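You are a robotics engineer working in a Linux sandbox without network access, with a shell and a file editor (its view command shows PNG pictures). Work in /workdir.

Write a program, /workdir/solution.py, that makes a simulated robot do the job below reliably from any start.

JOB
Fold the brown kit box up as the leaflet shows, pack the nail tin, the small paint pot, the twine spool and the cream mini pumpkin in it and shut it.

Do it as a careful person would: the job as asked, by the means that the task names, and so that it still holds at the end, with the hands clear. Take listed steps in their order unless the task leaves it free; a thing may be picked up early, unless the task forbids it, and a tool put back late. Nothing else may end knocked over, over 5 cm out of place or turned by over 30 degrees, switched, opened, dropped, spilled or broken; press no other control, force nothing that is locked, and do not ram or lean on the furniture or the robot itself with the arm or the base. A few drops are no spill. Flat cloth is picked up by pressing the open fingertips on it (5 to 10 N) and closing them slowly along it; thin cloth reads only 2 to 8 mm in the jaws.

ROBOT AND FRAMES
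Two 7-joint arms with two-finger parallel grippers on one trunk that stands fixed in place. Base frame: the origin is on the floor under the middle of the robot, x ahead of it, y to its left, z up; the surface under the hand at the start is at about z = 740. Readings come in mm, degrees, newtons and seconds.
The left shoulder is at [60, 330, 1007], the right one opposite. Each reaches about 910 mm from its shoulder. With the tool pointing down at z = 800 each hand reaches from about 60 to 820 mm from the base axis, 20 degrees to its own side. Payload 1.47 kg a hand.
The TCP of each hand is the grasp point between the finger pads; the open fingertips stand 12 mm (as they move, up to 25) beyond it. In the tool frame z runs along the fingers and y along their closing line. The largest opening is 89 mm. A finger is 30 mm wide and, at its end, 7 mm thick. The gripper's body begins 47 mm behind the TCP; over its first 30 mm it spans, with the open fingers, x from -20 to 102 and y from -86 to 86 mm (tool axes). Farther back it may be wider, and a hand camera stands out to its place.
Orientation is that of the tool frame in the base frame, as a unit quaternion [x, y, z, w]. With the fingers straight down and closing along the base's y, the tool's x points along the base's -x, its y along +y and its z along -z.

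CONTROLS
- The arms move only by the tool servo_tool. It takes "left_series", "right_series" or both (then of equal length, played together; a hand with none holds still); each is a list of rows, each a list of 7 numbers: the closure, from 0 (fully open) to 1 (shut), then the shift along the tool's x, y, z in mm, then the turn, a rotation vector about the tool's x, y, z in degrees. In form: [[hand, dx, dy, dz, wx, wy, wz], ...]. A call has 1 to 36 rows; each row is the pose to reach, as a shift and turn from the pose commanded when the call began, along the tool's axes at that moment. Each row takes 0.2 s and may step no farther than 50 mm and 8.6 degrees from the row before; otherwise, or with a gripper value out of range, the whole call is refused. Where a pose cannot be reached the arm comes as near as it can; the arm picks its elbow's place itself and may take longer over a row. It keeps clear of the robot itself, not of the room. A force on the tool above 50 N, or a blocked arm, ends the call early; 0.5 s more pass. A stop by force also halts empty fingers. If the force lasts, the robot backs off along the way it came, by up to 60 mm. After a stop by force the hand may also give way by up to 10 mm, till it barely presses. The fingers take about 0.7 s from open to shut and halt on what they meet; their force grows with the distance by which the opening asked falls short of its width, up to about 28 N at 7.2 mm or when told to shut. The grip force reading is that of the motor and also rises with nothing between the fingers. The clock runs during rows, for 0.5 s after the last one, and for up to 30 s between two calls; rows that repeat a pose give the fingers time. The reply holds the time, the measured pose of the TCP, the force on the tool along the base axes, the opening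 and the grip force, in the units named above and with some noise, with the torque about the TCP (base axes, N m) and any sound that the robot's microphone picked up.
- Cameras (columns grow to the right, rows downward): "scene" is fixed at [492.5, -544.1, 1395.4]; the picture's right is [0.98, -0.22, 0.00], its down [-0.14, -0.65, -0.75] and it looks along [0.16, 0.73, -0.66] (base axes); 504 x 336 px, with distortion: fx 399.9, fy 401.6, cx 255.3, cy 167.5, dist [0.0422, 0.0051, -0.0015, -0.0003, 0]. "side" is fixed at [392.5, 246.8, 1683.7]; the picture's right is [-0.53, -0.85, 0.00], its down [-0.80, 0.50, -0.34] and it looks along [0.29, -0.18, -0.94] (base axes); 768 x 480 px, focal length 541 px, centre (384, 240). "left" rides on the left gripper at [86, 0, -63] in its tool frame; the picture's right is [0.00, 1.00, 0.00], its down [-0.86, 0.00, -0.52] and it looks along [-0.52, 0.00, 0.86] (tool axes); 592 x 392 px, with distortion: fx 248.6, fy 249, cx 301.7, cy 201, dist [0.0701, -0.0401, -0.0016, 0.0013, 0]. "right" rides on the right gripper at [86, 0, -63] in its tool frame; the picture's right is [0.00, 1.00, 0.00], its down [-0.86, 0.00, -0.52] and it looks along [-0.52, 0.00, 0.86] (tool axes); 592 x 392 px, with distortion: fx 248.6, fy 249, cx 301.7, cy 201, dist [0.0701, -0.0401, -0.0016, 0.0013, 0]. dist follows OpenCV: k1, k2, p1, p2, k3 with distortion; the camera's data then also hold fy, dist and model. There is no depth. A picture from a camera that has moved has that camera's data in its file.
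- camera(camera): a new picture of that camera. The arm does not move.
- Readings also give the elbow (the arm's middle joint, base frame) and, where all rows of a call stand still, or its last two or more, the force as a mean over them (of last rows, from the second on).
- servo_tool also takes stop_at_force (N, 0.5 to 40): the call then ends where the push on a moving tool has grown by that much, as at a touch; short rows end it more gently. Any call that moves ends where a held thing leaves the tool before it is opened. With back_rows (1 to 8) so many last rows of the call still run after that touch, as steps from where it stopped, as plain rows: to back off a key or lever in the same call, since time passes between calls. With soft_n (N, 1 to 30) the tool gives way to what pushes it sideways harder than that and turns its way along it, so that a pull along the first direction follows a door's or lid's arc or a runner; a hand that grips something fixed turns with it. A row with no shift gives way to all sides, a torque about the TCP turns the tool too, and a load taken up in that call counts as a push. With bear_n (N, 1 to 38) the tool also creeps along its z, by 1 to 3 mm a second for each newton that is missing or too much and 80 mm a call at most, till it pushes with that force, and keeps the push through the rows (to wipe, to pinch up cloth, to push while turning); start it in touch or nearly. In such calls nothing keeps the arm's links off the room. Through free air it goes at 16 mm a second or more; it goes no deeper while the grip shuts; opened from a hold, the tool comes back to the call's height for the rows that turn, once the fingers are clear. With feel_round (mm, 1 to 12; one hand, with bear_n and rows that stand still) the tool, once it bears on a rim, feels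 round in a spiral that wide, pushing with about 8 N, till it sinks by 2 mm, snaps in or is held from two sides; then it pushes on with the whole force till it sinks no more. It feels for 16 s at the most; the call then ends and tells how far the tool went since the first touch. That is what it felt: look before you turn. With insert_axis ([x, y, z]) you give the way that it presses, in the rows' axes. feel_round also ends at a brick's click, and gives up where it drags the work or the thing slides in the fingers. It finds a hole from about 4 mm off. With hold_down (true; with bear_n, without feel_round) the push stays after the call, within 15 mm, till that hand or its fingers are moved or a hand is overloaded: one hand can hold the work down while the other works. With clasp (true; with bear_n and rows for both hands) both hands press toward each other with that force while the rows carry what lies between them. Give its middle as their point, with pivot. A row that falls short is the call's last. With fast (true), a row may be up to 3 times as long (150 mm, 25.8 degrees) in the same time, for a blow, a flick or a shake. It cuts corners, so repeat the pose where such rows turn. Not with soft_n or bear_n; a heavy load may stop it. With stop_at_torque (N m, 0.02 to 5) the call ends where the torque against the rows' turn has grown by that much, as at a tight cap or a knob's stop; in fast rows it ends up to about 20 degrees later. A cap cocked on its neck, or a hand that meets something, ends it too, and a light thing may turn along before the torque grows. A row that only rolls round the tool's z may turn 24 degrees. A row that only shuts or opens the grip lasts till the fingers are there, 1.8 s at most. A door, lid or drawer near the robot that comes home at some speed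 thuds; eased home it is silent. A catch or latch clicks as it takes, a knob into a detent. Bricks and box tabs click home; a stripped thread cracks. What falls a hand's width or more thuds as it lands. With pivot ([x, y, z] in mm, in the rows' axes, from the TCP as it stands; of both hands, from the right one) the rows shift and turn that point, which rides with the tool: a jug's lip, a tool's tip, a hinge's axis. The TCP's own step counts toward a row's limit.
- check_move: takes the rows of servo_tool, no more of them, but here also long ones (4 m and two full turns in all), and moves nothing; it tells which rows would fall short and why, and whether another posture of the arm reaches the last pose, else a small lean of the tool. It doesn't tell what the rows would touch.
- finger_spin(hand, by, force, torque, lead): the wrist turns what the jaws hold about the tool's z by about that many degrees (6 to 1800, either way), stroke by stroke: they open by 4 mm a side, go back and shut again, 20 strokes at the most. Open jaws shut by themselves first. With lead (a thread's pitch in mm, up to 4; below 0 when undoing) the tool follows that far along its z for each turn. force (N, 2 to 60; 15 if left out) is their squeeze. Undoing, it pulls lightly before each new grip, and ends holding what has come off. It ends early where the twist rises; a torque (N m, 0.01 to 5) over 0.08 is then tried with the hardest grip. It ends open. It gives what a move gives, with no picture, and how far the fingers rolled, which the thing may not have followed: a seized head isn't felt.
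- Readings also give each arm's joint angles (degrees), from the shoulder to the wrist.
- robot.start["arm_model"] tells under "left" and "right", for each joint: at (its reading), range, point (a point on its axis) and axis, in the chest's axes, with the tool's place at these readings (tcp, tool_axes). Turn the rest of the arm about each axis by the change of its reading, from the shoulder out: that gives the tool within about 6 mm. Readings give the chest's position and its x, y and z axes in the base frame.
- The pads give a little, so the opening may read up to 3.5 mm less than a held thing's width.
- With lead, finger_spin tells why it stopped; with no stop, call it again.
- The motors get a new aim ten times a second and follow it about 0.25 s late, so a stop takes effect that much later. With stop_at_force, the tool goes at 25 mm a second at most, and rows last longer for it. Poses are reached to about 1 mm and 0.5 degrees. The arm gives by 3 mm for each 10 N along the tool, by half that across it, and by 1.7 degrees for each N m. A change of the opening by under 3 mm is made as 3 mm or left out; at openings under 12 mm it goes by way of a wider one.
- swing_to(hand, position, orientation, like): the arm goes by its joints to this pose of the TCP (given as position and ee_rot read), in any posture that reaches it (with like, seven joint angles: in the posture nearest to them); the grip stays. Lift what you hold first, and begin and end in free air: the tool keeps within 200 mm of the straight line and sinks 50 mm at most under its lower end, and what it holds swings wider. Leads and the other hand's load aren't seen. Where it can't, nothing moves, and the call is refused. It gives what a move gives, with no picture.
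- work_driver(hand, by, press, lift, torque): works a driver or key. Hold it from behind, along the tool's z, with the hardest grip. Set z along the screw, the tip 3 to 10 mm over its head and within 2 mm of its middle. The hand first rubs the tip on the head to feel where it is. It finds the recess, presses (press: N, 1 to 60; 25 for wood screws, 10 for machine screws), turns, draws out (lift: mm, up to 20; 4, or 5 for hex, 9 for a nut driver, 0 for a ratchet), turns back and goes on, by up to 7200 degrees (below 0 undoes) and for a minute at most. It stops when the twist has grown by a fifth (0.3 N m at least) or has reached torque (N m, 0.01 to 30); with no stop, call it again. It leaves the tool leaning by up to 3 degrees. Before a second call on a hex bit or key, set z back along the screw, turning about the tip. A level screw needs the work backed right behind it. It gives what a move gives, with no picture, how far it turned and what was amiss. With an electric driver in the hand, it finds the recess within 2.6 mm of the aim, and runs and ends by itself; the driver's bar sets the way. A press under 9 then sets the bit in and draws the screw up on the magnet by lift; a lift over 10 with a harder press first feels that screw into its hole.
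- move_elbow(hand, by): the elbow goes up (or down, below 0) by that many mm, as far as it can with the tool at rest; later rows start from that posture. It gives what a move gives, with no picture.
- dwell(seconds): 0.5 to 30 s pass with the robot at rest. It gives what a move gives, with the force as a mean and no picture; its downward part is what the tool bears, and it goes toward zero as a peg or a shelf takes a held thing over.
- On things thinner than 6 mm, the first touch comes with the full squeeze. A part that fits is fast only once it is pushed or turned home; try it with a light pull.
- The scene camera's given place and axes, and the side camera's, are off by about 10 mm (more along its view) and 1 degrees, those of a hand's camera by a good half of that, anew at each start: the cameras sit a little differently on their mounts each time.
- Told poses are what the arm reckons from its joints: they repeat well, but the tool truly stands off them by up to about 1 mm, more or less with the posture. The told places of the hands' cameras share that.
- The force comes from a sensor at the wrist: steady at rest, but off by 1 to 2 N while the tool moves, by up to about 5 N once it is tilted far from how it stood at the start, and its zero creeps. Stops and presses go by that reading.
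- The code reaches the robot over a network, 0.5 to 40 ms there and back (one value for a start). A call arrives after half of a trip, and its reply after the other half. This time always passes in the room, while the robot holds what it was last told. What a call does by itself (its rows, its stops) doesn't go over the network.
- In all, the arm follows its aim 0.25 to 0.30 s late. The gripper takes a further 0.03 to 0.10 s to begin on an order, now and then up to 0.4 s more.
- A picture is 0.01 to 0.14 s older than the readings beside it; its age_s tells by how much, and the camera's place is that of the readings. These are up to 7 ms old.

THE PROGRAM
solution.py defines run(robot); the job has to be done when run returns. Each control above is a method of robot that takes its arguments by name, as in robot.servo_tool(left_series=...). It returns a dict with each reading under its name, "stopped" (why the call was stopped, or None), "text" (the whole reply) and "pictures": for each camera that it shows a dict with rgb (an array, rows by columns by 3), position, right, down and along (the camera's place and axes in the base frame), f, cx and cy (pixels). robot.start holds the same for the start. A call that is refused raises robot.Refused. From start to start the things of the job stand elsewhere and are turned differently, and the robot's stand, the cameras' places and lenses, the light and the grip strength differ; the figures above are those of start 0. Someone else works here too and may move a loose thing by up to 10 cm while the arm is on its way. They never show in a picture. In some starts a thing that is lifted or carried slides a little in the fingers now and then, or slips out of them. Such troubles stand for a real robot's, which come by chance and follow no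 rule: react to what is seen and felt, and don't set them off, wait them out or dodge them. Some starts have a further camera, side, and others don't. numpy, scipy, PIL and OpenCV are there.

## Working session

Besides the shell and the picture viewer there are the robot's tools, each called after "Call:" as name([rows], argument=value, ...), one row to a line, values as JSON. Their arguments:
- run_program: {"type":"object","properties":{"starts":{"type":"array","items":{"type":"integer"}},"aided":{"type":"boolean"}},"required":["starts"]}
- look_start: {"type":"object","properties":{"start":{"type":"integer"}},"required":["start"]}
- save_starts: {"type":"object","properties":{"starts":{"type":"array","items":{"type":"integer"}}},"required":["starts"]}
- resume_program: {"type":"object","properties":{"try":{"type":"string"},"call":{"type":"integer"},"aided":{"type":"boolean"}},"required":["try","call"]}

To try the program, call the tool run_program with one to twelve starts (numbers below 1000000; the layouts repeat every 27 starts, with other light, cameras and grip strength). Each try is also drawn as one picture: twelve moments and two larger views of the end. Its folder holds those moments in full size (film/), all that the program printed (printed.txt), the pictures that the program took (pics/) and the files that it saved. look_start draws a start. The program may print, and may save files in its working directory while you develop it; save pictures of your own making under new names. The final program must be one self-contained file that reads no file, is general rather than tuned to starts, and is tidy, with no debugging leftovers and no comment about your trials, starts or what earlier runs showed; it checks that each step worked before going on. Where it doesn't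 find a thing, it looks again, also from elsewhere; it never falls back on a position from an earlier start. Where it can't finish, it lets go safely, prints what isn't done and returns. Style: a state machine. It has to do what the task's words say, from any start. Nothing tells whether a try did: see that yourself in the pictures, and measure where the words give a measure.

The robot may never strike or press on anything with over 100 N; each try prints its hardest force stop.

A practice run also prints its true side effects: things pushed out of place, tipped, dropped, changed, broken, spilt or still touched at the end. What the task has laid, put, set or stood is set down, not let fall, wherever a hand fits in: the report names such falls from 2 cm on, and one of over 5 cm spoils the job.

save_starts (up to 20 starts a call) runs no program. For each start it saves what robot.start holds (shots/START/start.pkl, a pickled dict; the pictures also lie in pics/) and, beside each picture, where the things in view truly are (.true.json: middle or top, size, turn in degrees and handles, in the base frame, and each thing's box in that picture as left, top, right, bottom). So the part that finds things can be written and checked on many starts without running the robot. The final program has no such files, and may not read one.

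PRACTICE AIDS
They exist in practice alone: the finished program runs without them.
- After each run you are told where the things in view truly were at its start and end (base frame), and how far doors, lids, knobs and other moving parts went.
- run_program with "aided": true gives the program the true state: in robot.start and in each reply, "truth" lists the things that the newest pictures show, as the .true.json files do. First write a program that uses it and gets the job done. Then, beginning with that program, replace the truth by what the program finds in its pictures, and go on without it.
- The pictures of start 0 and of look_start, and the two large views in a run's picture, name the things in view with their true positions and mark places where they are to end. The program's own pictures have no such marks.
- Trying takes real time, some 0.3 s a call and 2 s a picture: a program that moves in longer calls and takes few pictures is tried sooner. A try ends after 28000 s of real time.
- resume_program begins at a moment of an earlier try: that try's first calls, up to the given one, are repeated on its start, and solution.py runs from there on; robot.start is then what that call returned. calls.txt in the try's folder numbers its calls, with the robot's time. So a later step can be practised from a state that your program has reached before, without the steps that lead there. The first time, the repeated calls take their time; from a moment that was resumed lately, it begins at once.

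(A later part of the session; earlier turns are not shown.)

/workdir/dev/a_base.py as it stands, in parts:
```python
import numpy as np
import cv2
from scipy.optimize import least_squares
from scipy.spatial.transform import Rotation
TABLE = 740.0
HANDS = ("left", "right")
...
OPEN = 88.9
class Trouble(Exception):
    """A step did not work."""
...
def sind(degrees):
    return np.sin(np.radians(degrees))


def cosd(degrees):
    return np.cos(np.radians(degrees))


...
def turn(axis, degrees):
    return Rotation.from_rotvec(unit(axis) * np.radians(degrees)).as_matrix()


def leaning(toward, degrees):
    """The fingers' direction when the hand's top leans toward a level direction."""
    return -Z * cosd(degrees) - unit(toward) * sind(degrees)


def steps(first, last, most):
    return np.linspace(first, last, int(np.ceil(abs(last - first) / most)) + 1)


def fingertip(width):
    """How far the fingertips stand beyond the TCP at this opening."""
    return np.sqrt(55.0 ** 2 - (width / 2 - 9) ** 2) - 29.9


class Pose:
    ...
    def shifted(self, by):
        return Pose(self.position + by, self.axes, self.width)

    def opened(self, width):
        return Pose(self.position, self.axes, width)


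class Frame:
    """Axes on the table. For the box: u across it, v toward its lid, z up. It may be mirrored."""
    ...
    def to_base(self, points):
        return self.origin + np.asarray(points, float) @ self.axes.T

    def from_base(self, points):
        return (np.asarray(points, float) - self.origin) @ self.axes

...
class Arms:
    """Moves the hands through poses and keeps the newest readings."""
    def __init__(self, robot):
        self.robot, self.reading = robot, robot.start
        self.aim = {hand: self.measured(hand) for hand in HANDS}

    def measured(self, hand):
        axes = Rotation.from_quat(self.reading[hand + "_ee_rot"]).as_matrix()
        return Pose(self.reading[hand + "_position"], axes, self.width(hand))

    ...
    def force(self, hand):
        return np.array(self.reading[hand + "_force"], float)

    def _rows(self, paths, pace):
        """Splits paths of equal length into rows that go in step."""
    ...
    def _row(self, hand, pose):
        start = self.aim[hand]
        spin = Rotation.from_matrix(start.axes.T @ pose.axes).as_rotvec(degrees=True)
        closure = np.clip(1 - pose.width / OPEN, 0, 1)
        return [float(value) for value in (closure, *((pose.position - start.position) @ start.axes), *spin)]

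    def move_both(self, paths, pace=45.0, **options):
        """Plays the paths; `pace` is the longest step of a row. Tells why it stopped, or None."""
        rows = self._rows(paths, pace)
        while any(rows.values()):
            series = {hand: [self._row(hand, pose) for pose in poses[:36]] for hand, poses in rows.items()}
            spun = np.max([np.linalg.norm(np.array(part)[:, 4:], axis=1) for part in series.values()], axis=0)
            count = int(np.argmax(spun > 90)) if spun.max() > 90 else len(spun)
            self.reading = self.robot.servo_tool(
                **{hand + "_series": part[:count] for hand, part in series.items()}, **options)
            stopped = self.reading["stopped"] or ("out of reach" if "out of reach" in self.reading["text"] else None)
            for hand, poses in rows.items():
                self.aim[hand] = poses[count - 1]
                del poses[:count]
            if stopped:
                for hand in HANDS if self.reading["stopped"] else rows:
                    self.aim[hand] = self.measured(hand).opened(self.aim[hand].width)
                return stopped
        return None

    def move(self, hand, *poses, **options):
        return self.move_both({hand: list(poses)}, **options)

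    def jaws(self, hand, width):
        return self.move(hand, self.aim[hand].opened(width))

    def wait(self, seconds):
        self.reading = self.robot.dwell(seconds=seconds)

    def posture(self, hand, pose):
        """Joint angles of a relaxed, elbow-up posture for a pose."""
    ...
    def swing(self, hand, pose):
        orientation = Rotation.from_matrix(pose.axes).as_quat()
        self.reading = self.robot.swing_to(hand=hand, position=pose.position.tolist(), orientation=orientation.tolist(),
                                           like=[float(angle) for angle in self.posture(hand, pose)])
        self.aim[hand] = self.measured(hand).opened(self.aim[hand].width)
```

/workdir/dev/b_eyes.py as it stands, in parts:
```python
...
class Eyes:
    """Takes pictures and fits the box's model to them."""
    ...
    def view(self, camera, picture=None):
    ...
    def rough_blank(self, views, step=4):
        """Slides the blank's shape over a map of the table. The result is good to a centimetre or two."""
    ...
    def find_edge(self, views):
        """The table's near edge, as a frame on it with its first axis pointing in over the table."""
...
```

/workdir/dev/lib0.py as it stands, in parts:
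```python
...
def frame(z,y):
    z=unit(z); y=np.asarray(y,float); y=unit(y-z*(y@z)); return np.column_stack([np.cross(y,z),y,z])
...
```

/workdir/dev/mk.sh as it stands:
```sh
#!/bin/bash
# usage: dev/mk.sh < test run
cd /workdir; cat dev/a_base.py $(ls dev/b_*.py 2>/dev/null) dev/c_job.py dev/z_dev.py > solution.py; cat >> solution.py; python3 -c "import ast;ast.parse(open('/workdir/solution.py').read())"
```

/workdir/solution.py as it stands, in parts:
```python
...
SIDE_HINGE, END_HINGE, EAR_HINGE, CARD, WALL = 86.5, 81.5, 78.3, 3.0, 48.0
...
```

```bash
cd /workdir && cp dev/c_job.py dev/old_c_job.txt && python3 - <<'EOF'
s=open('dev/a_base.py').read()
i=s.index('    def move_both'); k=s.index('    def move(self')
s=s[:i]+'''    def move_both(self, paths, pace=45.0, **options):
        """Plays the paths; `pace` is the longest step of a row. Tells why it stopped, or None."""
        rows = self._rows(paths, pace)
        while any(rows.values()):
            series = {hand: [self._row(hand, pose) for pose in poses[:36]] for hand, poses in rows.items()}
            spun = np.max([np.linalg.norm(np.array(part)[:, 4:], axis=1) for part in series.values()], axis=0)
            count = int(np.argmax(spun > 90)) if spun.max() > 90 else len(spun)
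            self.reading = self.robot.servo_tool(
                **{hand + "_series": part[:count] for hand, part in series.items()}, **options)
            self.clicks += sum(line.count("click") for line in self.reading["text"].splitlines() if "heard" in line)
            stopped, before = self.reading["stopped"], dict(self.aim)
            if not stopped:
                self.aim.update({hand: poses[count - 1] for hand, poses in rows.items()})
                rows = {hand: poses[count:] for hand, poses in rows.items()}
                continue
            for hand in rows if "as was asked" in stopped else HANDS:
                self.aim[hand] = self.measured(hand).opened(self.aim[hand].width)
            if "left the tool" not in stopped or self.carrying:
                return stopped
            row = int(re.search(r"row (\\d+)", stopped).group(1)) - 1
            left = len(next(iter(rows.values()))) - row
            rows = self._rows({hand: rows[hand][row:] if hand in rows else [before[hand]] * left for hand in HANDS}, pace)
        return None

'''+s[k:]
s=s.replace("import numpy as np\nimport cv2\n","import re\n\nimport cv2\nimport numpy as np\n")
s=s.replace("        self.aim = {hand: self.measured(hand) for hand in HANDS}\n","        self.aim = {hand: self.measured(hand) for hand in HANDS}\n        self.carrying, self.clicks = False, 0\n")
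s=s.replace('''    def from_base(self''','''    def moved(self, by, heading=0.0):
        return Frame(*self.to_base(by)[:2], self.heading + heading, self.mirror)

    def from_base(self''')
s=s.replace('''        self.reading = self.robot.swing_to(hand=hand, position=pose.position.tolist(), orientation=orientation.tolist(),
                                           like=[float(angle) for angle in self.posture(hand, pose)])
        self.aim[hand] = self.measured(hand).opened(self.aim[hand].width)''','''        try:
            self.reading = self.robot.swing_to(hand=hand, position=pose.position.tolist(), orientation=orientation.tolist(),
                                               like=[float(angle) for angle in self.posture(hand, pose)])
        except self.robot.Refused:
            self.move(hand, pose.opened(self.aim[hand].width))
        else:
            self.aim[hand] = self.measured(hand).opened(self.aim[hand].width)''')
open('dev/a_base.py','w').write(s)
EOF
cat > dev/c_job.py <<'EOF'

# ---------------------------------------------------------------- the job

CLEAR, FINGER = 115.0, 8.0
INSIDE_EDGE = 46.0
SIDES = {-1: "near", 1: "far"}


class Job:
    def __init__(self, robot):
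        self.robot, self.arms, self.eyes = robot, Arms(robot), Eyes(robot)
        self.box, self.angles, self.pressed = None, {}, {}
        self.fixed_cameras = []

    # ------------------------------------------------------------ small moves

    @property
    def lid_hand(self):
        return HANDS[self.box.mirror < 0]

    @property
    def front_hand(self):
        return HANDS[self.box.mirror > 0]

    def outward(self, hand):
        """The direction along the box toward this hand's end."""
        return V if hand == self.lid_hand else -V

    def by_edge(self, inside, y):
        """The box's frame when it lies square to the table's edge, its middle this far inside it."""
        edge = self.eyes.edge
        return Frame(*edge.to_base(inside * U + y * V)[:2], edge.heading, self.box.mirror)

    def press(self, poses, force):
        """Goes down to poses that just touch, then on till each hand bears this force, straight down."""
        arms = self.arms
        arms.move_both({hand: [pose.shifted(10 * Z)] for hand, pose in poses.items()})
        free = {hand: arms.force(hand) for hand in poses}
        offsets = {hand: np.array([-0.1, 0, -0.55]) * force for hand in poses}
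        for _ in range(5):
            arms.move_both({hand: [pose.shifted(offsets[hand])] for hand, pose in poses.items()}, pace=8)
            self.pressed.update(offsets)
            borne = {hand: arms.force(hand) - free[hand] for hand in poses}
            if all(f[2] > 0.85 * force and np.hypot(*f[:2]) < 0.5 + 0.07 * force for f in borne.values()):
                return
            for hand, f in borne.items():
                offsets[hand] = offsets[hand] + np.append(0.6 * f[:2], -np.clip((force - f[2]) / 1.6, -3, 6))
        if min(f[2] for f in borne.values()) < force / 2:
            raise Trouble("nothing under the fingers to press on")

    def rise(self, *hands, height=CLEAR):
        """Eases off what the hands press on and takes them straight up."""
        paths = {}
        for hand in hands:
            eased = self.arms.aim[hand].shifted(-self.pressed.pop(hand, 0 * Z))
            tips = eased.position[2] + eased.axes[2, 2] * fingertip(eased.width) - TABLE
            if tips < height - 1:
                paths[hand] = [eased, eased.shifted(min(5, height - tips) * Z), eased.shifted((height - tips) * Z)]
        if paths:
            self.arms.move_both(paths)

    def park(self, hand):
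        self.rise(hand)
        side = 1 if hand == "left" else -1
        self.arms.swing(hand, Frame(430, 330 * side, 0).pose(220 * Z, -Z, U, self.arms.aim[hand].width))

    def travel(self, hand, pose):
        """Goes through free air: by the joints where the hand has far to turn."""
        spin = np.degrees(Rotation.from_matrix(self.arms.aim[hand].axes.T @ pose.axes).magnitude())
        if spin > 100:
            self.arms.swing(hand, pose)
        self.arms.move(hand, pose)

    def holding_pose(self, frame, hand, u, away):
        out = self.outward(hand)
        return frame.pose(u * U + away * out + 6.5 * Z, leaning(out, 30), U)

    def hold_down(self, hand, u=0.0, away=32.0):
        """Holds the box's bottom down with shut fingers that lean out of the other hand's way."""
        pose = self.holding_pose(self.box, hand, u, away)
        self.travel(hand, pose.shifted(CLEAR * Z))
        self.press({hand: pose}, 25)

    # ------------------------------------------------------------ looking

    def survey(self):
        """Finds the flat blank and the table's edge, and learns from them how the cameras really sit."""
        arms, eyes = self.arms, self.eyes
        views = [eyes.view(camera, picture) for camera, picture in self.robot.start["pictures"].items()]
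        rough = eyes.rough_blank(views)
        middle = Frame(540, np.clip(rough.to_base(69 * V)[1], -90, 170) if rough else 50, 0)
        ends = {"left": V, "right": -V}
        for hand, out in ends.items():
            arms.swing(hand, middle.pose(170 * out + 210 * Z, -Z, out, OPEN))
        views += [eyes.view(hand) for hand in HANDS]
        arms.move_both({hand: [middle.pose(50 * U + 140 * out + 210 * Z, leaning(out, 20), U, OPEN)]
                        for hand, out in ends.items()})
        views += [eyes.view(hand) for hand in HANDS]
        rough = eyes.rough_blank(views)
        close = [view for view in views if view.camera in HANDS]
        eyes.edge = eyes.find_edge(close)
        self.box, _, met = eyes.fit(views, rough, {}, calibrate=eyes.cameras, reaches=(30, 20, 12, 7, 4))
        eyes.edge = eyes.find_edge(close)
        self.fixed_cameras = [view.camera for view, share in zip(views, met) if view.camera not in HANDS and share > 0.4]
        self.dev.compare('survey', met)  #dev

    def look(self, *creases, back_off=True):
        """Measures the box's place and these creases."""
        arms, eyes = self.arms, self.eyes
        if back_off:
            self.rise(*HANDS)
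            arms.move_both({hand: [self.box.pose(40 * U + 30 * V + 150 * self.outward(hand) + 180 * Z,
                                                 leaning(self.outward(hand), 20), U, OPEN)] for hand in HANDS})
        views = [eyes.view(camera) for camera in (*HANDS, *self.fixed_cameras)]
        self.dev.before(creases)  #dev
        self.box, self.angles, met = eyes.fit(views, self.box, self.angles, creases)
        self.dev.compare('look', met)  #dev

    # ------------------------------------------------------------ the blank to the table's edge

    def drag(self, goal):
        """Slides the flat blank to another place with a hand on its front wall and one on its back wall."""
        arms, start = self.arms, self.box
        poses = {hand: self.holding_pose(start, hand, 0, 108) for hand in HANDS}
        arms.move_both({hand: [pose.shifted(CLEAR * Z)] for hand, pose in poses.items()})
        self.press(poses, 10)
        count = max(np.linalg.norm(goal.origin - start.origin) / 14, abs(goal.heading - start.heading) / 4)
        frames = [Frame(*(start.origin + part * (goal.origin - start.origin))[:2],
                        start.heading + part * (goal.heading - start.heading), start.mirror)
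                  for part in steps(0, 1, 1 / max(count, 1))]
        arms.move_both({hand: [self.holding_pose(frame, hand, 0, 108).shifted(self.pressed[hand]) for frame in frames]
                        for hand in HANDS})
        self.box = goal

    def lay_out(self):
        goal = self.by_edge(85, -65 * self.box.mirror)
        for _ in range(3):
            self.drag(goal)
            self.look()
            if np.linalg.norm(self.box.origin - goal.origin) < 12 and abs(self.box.heading - goal.heading) < 3.5:
                return

    # ------------------------------------------------------------ sides and ears

    def under_edge(self, hinge, out, length, angle, lean, camera, width=OPEN, bite=13.0):
        """The pose in which the outer pad bears a panel that stands at this angle: on its edge, later on its face."""
        along = out * cosd(angle) + Z * sind(angle)
        edge = hinge + Z * CARD / 2 + length * along + CARD / 2 * (out * sind(angle) - Z * cosd(angle))
        slope = along if angle > 90 - lean else -leaning(out, lean)
        return self.box.pose(edge - bite * slope, leaning(out, lean), camera, width, out)

    def near_side(self):
        arms, hand = self.arms, self.front_hand

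        def bearing(angle):
            return self.under_edge(-SIDE_HINGE * U - 45 * V, -U, 48.5, angle, 28, -V, bite=15)

        self.hold_down(self.lid_hand, 20)
        below = bearing(0).shifted(-13 * Z)
        above = below.shifted(-70 * below.axes[:, 2])
        self.travel(hand, above.shifted(60 * Z))
        arms.move(hand, above, below, *[bearing(angle) for angle in steps(0, 143, 9)])
        self.dev.angles('near side')  #dev
        arms.wait(4)
        arms.move(hand, *[bearing(angle) for angle in steps(143, 62, 12)])
        self.angles["near side"] = 77
        self.look("near side")

    def side_grip(self, frame, sign, angle, tilt=0.0, width=0.0):
        """A pose on the near (-1) or far (1) side at its angle, with the blank tipped over the table's edge."""
        tip = turn(V, -tilt)
        along = sign * U * cosd(angle) + Z * sind(angle)
        point = (INSIDE_EDGE + sign * SIDE_HINGE) * U - sign * 50 * V + Z * CARD / 2 + 21 * along
        return frame.pose(tip @ point - INSIDE_EDGE * U, -tip @ along, -sign * V, width)

    def far_side(self):
        arms, holder, hand = self.arms, self.lid_hand, self.front_hand
        angle, goal = self.angles["near side"], self.by_edge(INSIDE_EDGE, self.box.origin[1])
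        grip = self.side_grip(self.box, -1, angle, width=30)
        astride = self.side_grip(goal, 1, 47, 17, OPEN)
        self.travel(hand, astride.shifted(50 * Z + 8 * goal.axes[:, 0]))
        self.travel(holder, grip.shifted(-90 * grip.axes[:, 2]))
        arms.move(holder, grip)
        arms.move(holder, self.side_grip(self.box, -1, angle))
        arms.move(holder, self.side_grip(goal, -1, angle), self.side_grip(goal, -1, angle, 17), pace=15)
        self.box = goal
        arms.move(hand, astride.shifted(8 * goal.axes[:, 0]), astride)
        arms.move(hand, self.side_grip(goal, 1, 47, 17))
        free = self.side_grip(goal, -1, angle, 17, 36)
        arms.move(holder, free)
        arms.move(holder, free.shifted(-60 * free.axes[:, 2]), free.shifted(-90 * free.axes[:, 2] + goal.axes @ (130 * V + 50 * Z)))
        arms.move(hand, *[self.side_grip(goal, 1, angle) for angle in steps(64, 136, 7)])
        self.dev.angles('far side')  #dev
        arms.wait(2)
        arms.move(hand, *[self.side_grip(goal, 1, angle) for angle in steps(129, 84, 7)])
        arms.jaws(hand, 30)
        self.angles["far side"] = 77
        self.look("near side", "far side")

    def push_ear(self, hand, sign, fold):
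        """Sweeps an ear round its crease with the back of the shut fingers."""
        arms, out, side = self.arms, self.outward(hand), self.angles[SIDES[sign] + " side"]

        def behind(angle, gap=0.0):
            tilt = np.interp(angle, [0, 45], [side, 87])
            up, inward = sign * U * cosd(tilt) + Z * sind(tilt), Z * cosd(tilt) - sign * U * sind(tilt)
            along, face = out * cosd(angle) + inward * sind(angle), out * sind(angle) - inward * cosd(angle)
            point = sign * SIDE_HINGE * U + EAR_HINGE * out + 24 * up + 30 * along + (9 + gap) * face
            return self.box.pose(point, -Z, -sign * along, 0)

        first = behind(0, 14)
        self.travel(hand, first.shifted(70 * Z))
        arms.move(hand, first, *[behind(angle) for angle in steps(0, fold, 7)])
        self.dev.angles('ear')  #dev
        arms.wait(2)
        arms.move(hand, behind(fold - 25), behind(fold - 50).shifted(25 * Z), behind(fold - 60).shifted(60 * Z))

    def fold_ears(self):
        for end, hand, holder in (("back", self.lid_hand, self.front_hand), ("front", self.front_hand, self.lid_hand)):
            self.hold_down(holder, 15, 55)
            for sign, side in SIDES.items():
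                self.push_ear(hand, sign, 152)
                self.angles[f"{side} {end} ear"] = 90
            self.look("near side", "far side")

    # ------------------------------------------------------------ the front wall

    def front_wall(self):
        arms, hand = self.arms, self.front_hand

        def bearing(angle):
            across = np.interp(angle, [20, 60], [-70, -20])
            return self.under_edge(-END_HINGE * V + across * U, -V, 102, angle, 40, U, 40, 15)

        self.hold_down(self.lid_hand, 0, 42)
        below = bearing(0).shifted(-8 * Z)
        above = below.shifted(-60 * below.axes[:, 2])
        self.travel(hand, above.shifted(50 * Z))
        arms.move(hand, above, below)
        arms.move(hand, *[bearing(angle) for angle in steps(0, 92, 7)])
        self.dev.angles('front')  #dev
        arms.wait(2)
        arms.move(hand, *[bearing(angle) for angle in steps(92, 40, 13)])
        arms.move(hand, bearing(40).shifted(-50 * bearing(40).axes[:, 2]))
        self.angles["front wall"] = 46
        self.look("near side", "far side", "front wall")

    def hold_sides(self):
        """Lays the open fingers across both back ears and presses them down, which stands both sides upright."""
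        arms, hand = self.arms, self.lid_hand
        along = leaning(V, 80)

        def on_ears(height, width):
            return self.box.pose(80 * V + (height + 15) * Z + 20 * along, along, Z, width)

        self.travel(hand, on_ears(CLEAR, OPEN))
        arms.move(hand, on_ears(62, OPEN))
        arms.move(hand, on_ears(48, OPEN), pace=5)
        arms.move(hand, on_ears(40, 72), pace=2)
        arms.move(hand, on_ears(28, 72), pace=3)
        self.pressed[hand] = -20 * Z
        self.dev.angles('sides held')  #dev

    def behind_wall(self, angle):
        """The pose in which the back of the shut fingers bears the front wall at this angle."""
        pose = self.under_edge(-END_HINGE * V, -V, 102, angle, 40, U, 0, 15)
        return pose.shifted(self.box.axes @ (-7 * (V * cosd(40) + Z * sind(40))))

    def roll_pose(self, roll):
        """The leading fingertip on the inner wall, rolled over by this angle; the other finger backs the front wall."""
        def direction(angle):
            return V * sind(angle) + Z * cosd(angle)

        reach = np.interp(roll, [0, 60, 90, 120, 180], [38, 46, 42, 37, 40])
        point = (-END_HINGE * V + (CARD / 2 + WALL) * Z + 6.7 * direction(min(0.85 * roll, 88))
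                 + reach * direction(roll) + CARD / 2 * direction(roll - 90) - V * np.interp(roll, [50, 80], [7, 0]))
        lean = np.interp(roll, [90, 120, 150, 170], [40, 27, 10, 0])
        backing = -END_HINGE - np.interp(roll, [100, 150], [4, 1.5])
        width = (point[1] - backing) / cosd(lean) if roll > 85 else 66
        return self.box.pose(point, leaning(-V, lean), U, width, V)

    def roll_in(self):
        arms, hand, presser = self.arms, self.front_hand, self.lid_hand
        self.hold_sides()
        first = self.angles["front wall"] - 24
        arms.move(hand, self.behind_wall(first).shifted(self.box.axes @ (-45 * V + 55 * Z)), self.behind_wall(first))
        arms.move(hand, *[self.behind_wall(wall) for wall in steps(first, 80, 10)], self.roll_pose(0))
        for a0, a1 in ((0, 60), (60, 90), (90, 125), (125, 150), (150, 180)):
            arms.move(hand, *[self.roll_pose(roll) for roll in steps(a0, a1, 5)])
            self.dev.angles(f'roll {a1}', presser)  #dev
        arms.jaws(hand, 0)
        self.dev.angles('shut', presser)  #dev
        self.rise(presser, height=125)
        top = self.box.pose(-46 * U - 78 * V + 59 * Z, leaning(-U, 46), V)
        arms.move(presser, top.shifted(self.box.axes @ (-20 * U + 70 * V + 40 * Z)), top.shifted(15 * Z))
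        self.press({presser: top}, 22)
        self.dev.angles('pressed')  #dev
        arms.jaws(hand, 30)
        self.dev.angles(f'clicks {arms.clicks}')  #dev
        self.rise(presser)
        arms.move(presser, arms.aim[presser].shifted(self.box.axes @ (150 * V + 30 * Z)))
        self.angles.update({"near side": 89, "far side": 89, "front wall": 90, "wall top": 83, "inner wall": 97})
        self.look()

    # ------------------------------------------------------------ back wall and lid

    def wall_grip(self, frame, width=0.0):
        return frame.pose(10 * U - 78.3 * V + 20 * Z, leaning(U, 22), U, width)

    def behind(self, hinge, out, length, angle, lean, camera, bite=13.0):
        """The pose in which the shut fingers bear a panel from behind: on its edge at first, later on its face."""
        along, face = out * cosd(angle) + Z * sind(angle), out * sind(angle) - Z * cosd(angle)
        edge = hinge + length * along + CARD / 2 * face
        axis, back = leaning(out, lean), Z * sind(lean) - out * cosd(lean)
        if angle < 90 - lean:
            point = edge + bite * axis - FINGER * back
        else:
            point = edge - bite * along + FINGER * abs(back @ face) * face
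        return self.box.pose(point, axis, camera)

    def back_wall(self):
        arms, hand, holder = self.arms, self.lid_hand, self.front_hand

        def behind(angle):
            pose = self.under_edge(END_HINGE * V - 98 * U, V, 194, angle, 40, U, 0, np.interp(angle, [0, 60], [15, 28]))
            return pose.shifted(self.box.axes @ (7 * (V * cosd(40) - Z * sind(40))))

        grip = self.wall_grip(self.box, 30)
        arms.move(holder, grip.shifted(-70 * grip.axes[:, 2]), grip)
        arms.jaws(holder, 0)
        below = behind(0).shifted(-6 * Z)
        above = below.shifted(-60 * below.axes[:, 2])
        self.travel(hand, above.shifted(60 * Z))
        arms.move(hand, above, below)
        arms.move(hand, *[behind(angle) for angle in steps(0, 102, 6)])
        self.dev.angles('back')  #dev
        arms.move(hand, *[behind(angle) for angle in steps(102, 25, 9)])
        arms.move(hand, behind(25).shifted(-70 * behind(25).axes[:, 2]))
        arms.move(hand, self.box.pose(40 * U + 300 * V + 230 * Z, leaning(V, 20), U, OPEN))
        goal = self.by_edge(max(95, 505 - self.eyes.edge.origin[0]), self.box.origin[1])
        arms.move(holder, self.wall_grip(goal).shifted(Z), pace=12)
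        self.box = goal
        self.angles["back wall"] = 33
        self.look("back wall", "lid", back_off=False)

    def lid_axes(self, back, lid=0.0):
        """The lid's hinge, the direction along the lid and that of its inner face."""
        hinge = END_HINGE * V + Z * CARD / 2 + WALL * (V * cosd(back) + Z * sind(back))
        return hinge, V * cosd(back + lid) + Z * sind(back + lid), Z * cosd(back + lid) - V * sind(back + lid)

    def fold_lid_part(self, part):
        """Takes the near wing (-1), the far wing (1) or the flap (0) between the fingers and turns it over."""
        arms, hand, back = self.arms, self.lid_hand, self.angles["back wall"]

        def on_part(back, angle, width):
            hinge, along, face = self.lid_axes(back)
            panel = (part * U if part else along) * cosd(angle) + face * sind(angle)
            if part:
                return self.box.pose(hinge + 82 * part * U + 110 * along + 22 * panel, -panel * sind(30) - along * cosd(30), panel, width)
            return self.box.pose(hinge + 153 * along + 18 * panel, -panel, U, width)

        low, fold = (back, 127) if part else (4, 140)
        astride = on_part(back, 25, OPEN)
        self.travel(hand, astride.shifted(-45 * astride.axes[:, 2] + 40 * Z))
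        arms.move(hand, astride.shifted(-45 * astride.axes[:, 2]), astride, on_part(back, 25, 45), on_part(back, 25, 0), on_part(back, 25, 0))
        arms.move(hand, *[on_part(back + min(1.5 * share, 1) * (low - back), 25 + (fold - 25) * share, 0) for share in steps(0, 1, 0.06)])
        self.dev.angles('lid part')  #dev
        arms.wait(3)
        released = on_part(back if part else 12, 0.6 * fold, 50)
        arms.move(hand, *[on_part(back if part else 8, angle, 0) for angle in steps(fold, 0.6 * fold, 7)], released, released.shifted(-50 * released.axes[:, 2] + 20 * Z))

    def lid_parts(self):
        for part in (-1, 1, 0):
            self.fold_lid_part(part)
        self.arms.jaws(self.front_hand, 30)
        self.angles.update({"near wing": 72, "far wing": 72, "flap": 80, "back wall": 11, "lid": 0})
        self.look("back wall", "near wing", "far wing", "flap")

    # ------------------------------------------------------------ packing

    def pack(self, item, slot):
        arms = self.arms
        place, across, high = item
        hand = "left" if place[1] > 0 else "right"
        away = place - [60, 330 if hand == "left" else -330]
        tilt = np.degrees(np.arcsin(np.clip((np.linalg.norm(away) - 690) / 247, 0, 0.7)))
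        spot = Frame(*place, np.degrees(np.arctan2(away[1], away[0])))

        def holding(frame, point, toward, width):
            along = leaning(toward, tilt)
            pose = frame.pose(point + max(high - 15, 10 + 18 * sind(tilt)) * Z + 7 * along, along, -toward, across)
            return pose.opened(width)

        around = holding(spot, 0 * Z, -U, across + 24)
        self.travel(hand, around.shifted(90 * Z))
        self.eyes.view(hand)  #dev
        arms.move(hand, around.shifted(40 * Z), around, pace=25)
        arms.jaws(hand, across - 8)
        arms.move(hand, arms.aim[hand].shifted(65 * Z))
        inside = holding(self.box, slot + CARD * Z, self.outward(hand), across - 8)
        arms.move(hand, inside.shifted(62 * Z))
        arms.move(hand, inside.shifted(12 * Z), pace=25)
        arms.move(hand, inside.shifted(-4 * Z), pace=3, stop_at_force=3)
        arms.jaws(hand, across + 9)
        self.park(hand)

    def pack_all(self):
        for hand in HANDS:
            self.park(hand)
        for item, slot in zip(self.dev.items(), ((37, -22), (37, 40), (-37, 40), (-37, -22))):
            self.pack(item, np.array([*slot, 0.0]))
        self.look("back wall", "near wing", "far wing", "flap")

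    # ------------------------------------------------------------ shutting

    def raise_lid(self):
        arms, hand, holder = self.arms, self.lid_hand, self.front_hand
        grip = self.box.pose(-SIDE_HINGE * U - 28 * V + 32 * Z, leaning(-V, 35), -V, 28)
        self.travel(holder, grip.shifted(80 * Z))
        arms.move(holder, grip.shifted(30 * Z), grip, pace=20)
        arms.jaws(holder, 0)

        def raising(angle):
            return self.behind(END_HINGE * V + 1.5 * Z, V, 201, angle, 40, U, np.interp(angle, [10, 60], [13, 28]))

        def lowering(angle):
            return self.behind(END_HINGE * V + 49.5 * Z, V, 153, angle, 40, U, 28)

        below = raising(5.5)
        above = below.shifted(30 * V @ self.box.axes.T)
        self.travel(hand, above.shifted(130 * Z))
        arms.move(hand, above, below)
        arms.move(hand, *[raising(angle) for angle in steps(6, 98, 6)], *[lowering(angle) for angle in steps(103, 128, 4)])
        arms.wait(3)
        self.dev.angles('raised')  #dev
        arms.jaws(holder, 28)
        arms.move(holder, grip.shifted(-70 * grip.axes[:, 2]))

    def lid_rim(self, gape, part):
        """The crease of the near wing (-1), far wing (1) or flap (0): a point on it, the way out, the lid's normal."""
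        along, face = Z * sind(gape) - V * cosd(gape), Z * cosd(gape) + V * sind(gape)
        hinge = END_HINGE * V + (WALL + CARD / 2) * Z
        return (hinge + 82 * part * U + 112 * along, part * U, face) if part else (hinge + 153 * along, along, face)

    def astride(self, gape, part, push):
        """One finger holds the lid at this gape, the other stands this far outside a wing's or the flap's crease."""
        rim, out, face = self.lid_rim(gape, part)
        lean, inset = (33, 46) if part else (28, 43)
        return self.box.pose(rim - inset * out + CARD / 2 * face, -face * cosd(lean) - out * sind(lean),
                             np.cross(U, face) if part else U, (inset + push) / cosd(lean), -out)

    def beside_wing(self, gape, push):
        rim, out, face = self.lid_rim(gape, 1)
        return self.box.pose(rim + (push + 14) * out - 25 * face, leaning(V, 42) * cosd(20) - U * sind(20), U)

    def tuck_wings(self):
        arms, far, near = self.arms, self.lid_hand, self.front_hand
        lift, outside = self.box.axes @ self.lid_rim(50, 1)[2], -self.box.axes[:, 0]
        first = self.astride(50, -1, 26)
        arms.move(near, arms.aim[near].shifted(110 * outside + 70 * Z), first.shifted(65 * lift + 75 * outside))
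        self.dev.angles('by')  #dev
        arms.move(near, first.shifted(30 * lift + 12 * outside), first.shifted(12 * lift), first, pace=20)
        self.dev.angles('near')  #dev
        beside = self.beside_wing(50, 26)
        arms.move(far, arms.aim[far].shifted(20 * lift), beside.shifted(55 * lift), beside)
        stages = ([(50, push) for push in steps(22, -6, 4)] + [(gape, -6) for gape in steps(50, 21, 3)]
                  + [(21, push) for push in steps(-2, 14, 4)])
        arms.move_both({near: [self.astride(gape, -1, push) for gape, push in stages],
                        far: [self.beside_wing(gape, push) for gape, push in stages]}, pace=8)
        self.dev.angles('wings')  #dev

    def tuck_flap(self):
        arms, hand, fence = self.arms, self.front_hand, self.lid_hand
        behind = self.box.pose((END_HINGE + CARD / 2) * V + 24 * Z, leaning(V, 36), U, 84, V)
        arms.move(fence, arms.aim[fence].shifted(70 * Z), behind.shifted(self.box.axes @ (15 * V + 90 * Z)), behind.shifted(self.box.axes @ (12 * V + 15 * Z)))
        arms.move(fence, behind, pace=8)
        arms.move(hand, arms.aim[hand].shifted(75 * Z))
        first = self.astride(21, 0, 30)
        self.travel(hand, first.shifted(65 * Z))
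        arms.move(hand, first.shifted(20 * Z), first, pace=12)
        self.dev.angles('front')  #dev
        arms.move(hand, *[self.astride(21, 0, push) for push in (*steps(26, -7, 4), -7)],
                  *[self.astride(gape, 0, -7) for gape in steps(21, 10, 2)])
        self.dev.angles('flap in')  #dev
        arms.move(hand, *[self.astride(10, 0, push) for push in steps(0, 34, 9)],
                  *[self.astride(gape, 0, 34) for gape in steps(10, -2, 2)])
        arms.wait(3)
        self.angles.update({"near wing": 88, "far wing": 88, "flap": 89, "back wall": 90, "lid": 90})
        self.look("lid")

    def shut(self):
        self.raise_lid()
        self.tuck_wings()
        self.tuck_flap()
EOF
cat > dev/z_dev.py <<'EOF'

# ---------------------------------------------------------------- dev harness
import pickle, sys
np.set_printoptions(precision=1, suppress=True, linewidth=200)
SHORT={'near side':'sN','far side':'sF','near front ear':'feN','far front ear':'feF','near back ear':'beN','far back ear':'beF','front wall':'front','wall top':'top','inner wall':'inner','back wall':'back','lid':'lid','near wing':'wN','far wing':'wF','flap':'flap'}
class Spy:
    """robot proxy: keeps the truth and the pictures"""
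    def __init__(s,robot): s.r=robot; s.start=robot.start; s.Refused=robot.Refused; s.th={}; s.pics=[]; s.t=0; s.n=0; s.take(robot.start); s.dev=None
    def take(s,rep):
        s.t=rep.get('time',s.t); t=rep.get('truth')
        if t:
            if isinstance(t,dict): t=t.get('things',t)
            for x in t: s.th[x['name'].replace('brown kit box','').strip() or 'box']=dict(x,seen=s.t)
        for c,p in (rep.get('pictures') or {}).items(): s.pics.append((c,p))
    def __getattr__(s,name):
        def call(**kw):
            s.n+=1
            try: rep=getattr(s.r,name)(**kw)
            except s.Refused as e: print('!! refused',name,str(e)[:200]); raise
            s.take(rep)
            ex=[l[:200] for l in rep['text'].split('\n') if name!='camera' and not l.startswith(('left_','right_','time','chest')) and 'joints allow' not in l and 'stops so far' not in l and 'as was asked' not in l]
            f=sys._getframe(1)
            while f.f_code.co_name in ('move_both','move','jaws','wait','swing','travel'): f=f.f_back
            if ex: print(f'!! {s.t:.0f} {f.f_code.co_name}:{f.f_lineno}',' / '.join(ex))
            if name!='camera' and s.dev and s.dev.job.box:
                s.dev.job.arms.reading=rep
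                open('moves.txt','a').write(f'{s.n} {f.f_code.co_name}:{f.f_lineno} {name[:5]} '+s.dev.state()+'\n')
            return rep
        return call
class Dev:
    def __init__(s,job,truth=False):
        s.job=job; s.spy=job.robot; s.spy.dev=s; job.dev=s; s.k=0; s.use=truth; s.prior=None; s.aided=bool(s.spy.th); s.snaps=True
        for h in HANDS:
            if job.arms.aim[h].width<2.5: job.arms.aim[h].width=0.
    def true(s):
        th=s.spy.th; b=th['box']; yaw=b['yaw']; m=1 if cosd(yaw)>0 else -1
        f=Frame(b['centre'][0],b['centre'][1],(yaw if m>0 else yaw%360-180),m); ang={}; fresh=[]
        for n,x in th.items():
            if 'now' in x:
                n=n.replace('lid wing','wing').replace('lid flap','flap').replace('left','near' if m>0 else 'far').replace('right','far' if m>0 else 'near')
                if n in SHORT:
                    ang[n]=x['now']
                    if x['seen']>s.spy.t-.3: fresh.append(n)
        return f,ang,fresh
    def line(s):
        f,ang,fresh=s.true(); B=s.job.box
        return f"d{B.from_base(f.origin)[:2]} {f.heading-B.heading:.1f} t{s.spy.th['box'].get('tilt','')} "+' '.join(f"{SHORT[n]}={ang[n]:.0f}" for n in SHORT if n in fresh and abs(ang[n])>.5)
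    def angles(s,tag,*cams):
        if not (s.aided and s.snaps): return
        for c in cams or ('side' if 'side' in s.job.eyes.cameras else 'scene',): s.spy.camera(camera=c)
        print(f'  {s.spy.t:.0f}s #{s.spy.n} {tag}:',s.line())
    def before(s,creases): s.prior=(vars(s.job.box).copy(),dict(s.job.angles),creases)
    def compare(s,tag,met):
        j=s.job; s.k+=1
        cr=s.prior[2] if s.prior else ()
        print(f'{s.spy.t:.0f}s #{s.spy.n} {tag}{s.k} {j.box.origin[:2]} {j.box.heading:.1f} met{np.round(np.array(met)*100).astype(int)}',' '.join(f'{SHORT[n]}={j.angles[n]:.0f}' for n in cr),'| '+s.line() if s.aided else '', f'edge {j.eyes.edge.origin[0]:.1f} {j.eyes.edge.heading:.2f}' if tag=='survey' else '')
        T=s.true() if s.aided else None
        pickle.dump(dict(tag=tag,call=s.spy.n,pics=s.spy.pics[-(8 if tag=='survey' else 2+len(j.fixed_cameras)):],prior=s.prior,errors=j.eyes.errors,balance=j.eyes.balance,edge=vars(j.eyes.edge),box=vars(j.box),angles=j.angles,fixed=j.fixed_cameras,true=T and (vars(T[0]),T[1]),th=s.spy.th),open(f'look{s.k:02d}.pkl','wb'))
        if s.use and s.aided and tag!='survey':
            f,ang,_=T
            if np.linalg.norm(f.origin-j.box.origin)>3 or abs(f.heading-j.box.heading)>1.5: j.box=f; print('  (truth used)')
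            for n in cr:
                if n in ang and abs(ang[n]-j.angles[n])>4: j.angles[n]=ang[n]
    def items(s):
        s.spy.camera(camera='scene')
        ts=[s.spy.th[n] for n in ('cream mini pumpkin','twine spool','nail tin','small paint pot')]
        ts.sort(key=lambda t:-np.hypot(t['centre'][0]-60,abs(t['centre'][1])-330))
        return [(np.array(t['centre'][:2]),t['size'][0],t['size'][2]) for t in ts]
    def state(s):
        a=s.job.arms; B=s.job.box; o=f"{a.reading['time']:.1f}"
        for n,h in (('F',s.job.front_hand),('L',s.job.lid_hand)):
            m=a.measured(h); o+=f" |{n} {B.from_base(m.position+m.axes[:,2]*fingertip(m.width))} F{a.force(h)@B.axes} w{m.width:.1f}"
        return o
    def restore(s,path):
        d=pickle.loads(path); j=s.job
        def fr(v): return Frame(*v['origin'][:2],v['heading'],v['mirror'])
        j.box=fr(d['box']); j.angles=d['angles']; j.eyes.errors=d['errors']; j.eyes.balance=d['balance']; j.eyes.edge=fr(d['edge']); j.fixed_cameras=d['fixed']; j.eyes.cameras=list(d['errors'])
EOF
dev/mk.sh <<'EOF'
def run(robot):
    j=Job(Spy(robot)); d=Dev(j,truth=True)
    for st in (j.survey,j.lay_out,j.near_side,j.far_side,j.fold_ears,j.front_wall,j.roll_in): st()
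EOF
```

```text
(no output)
```

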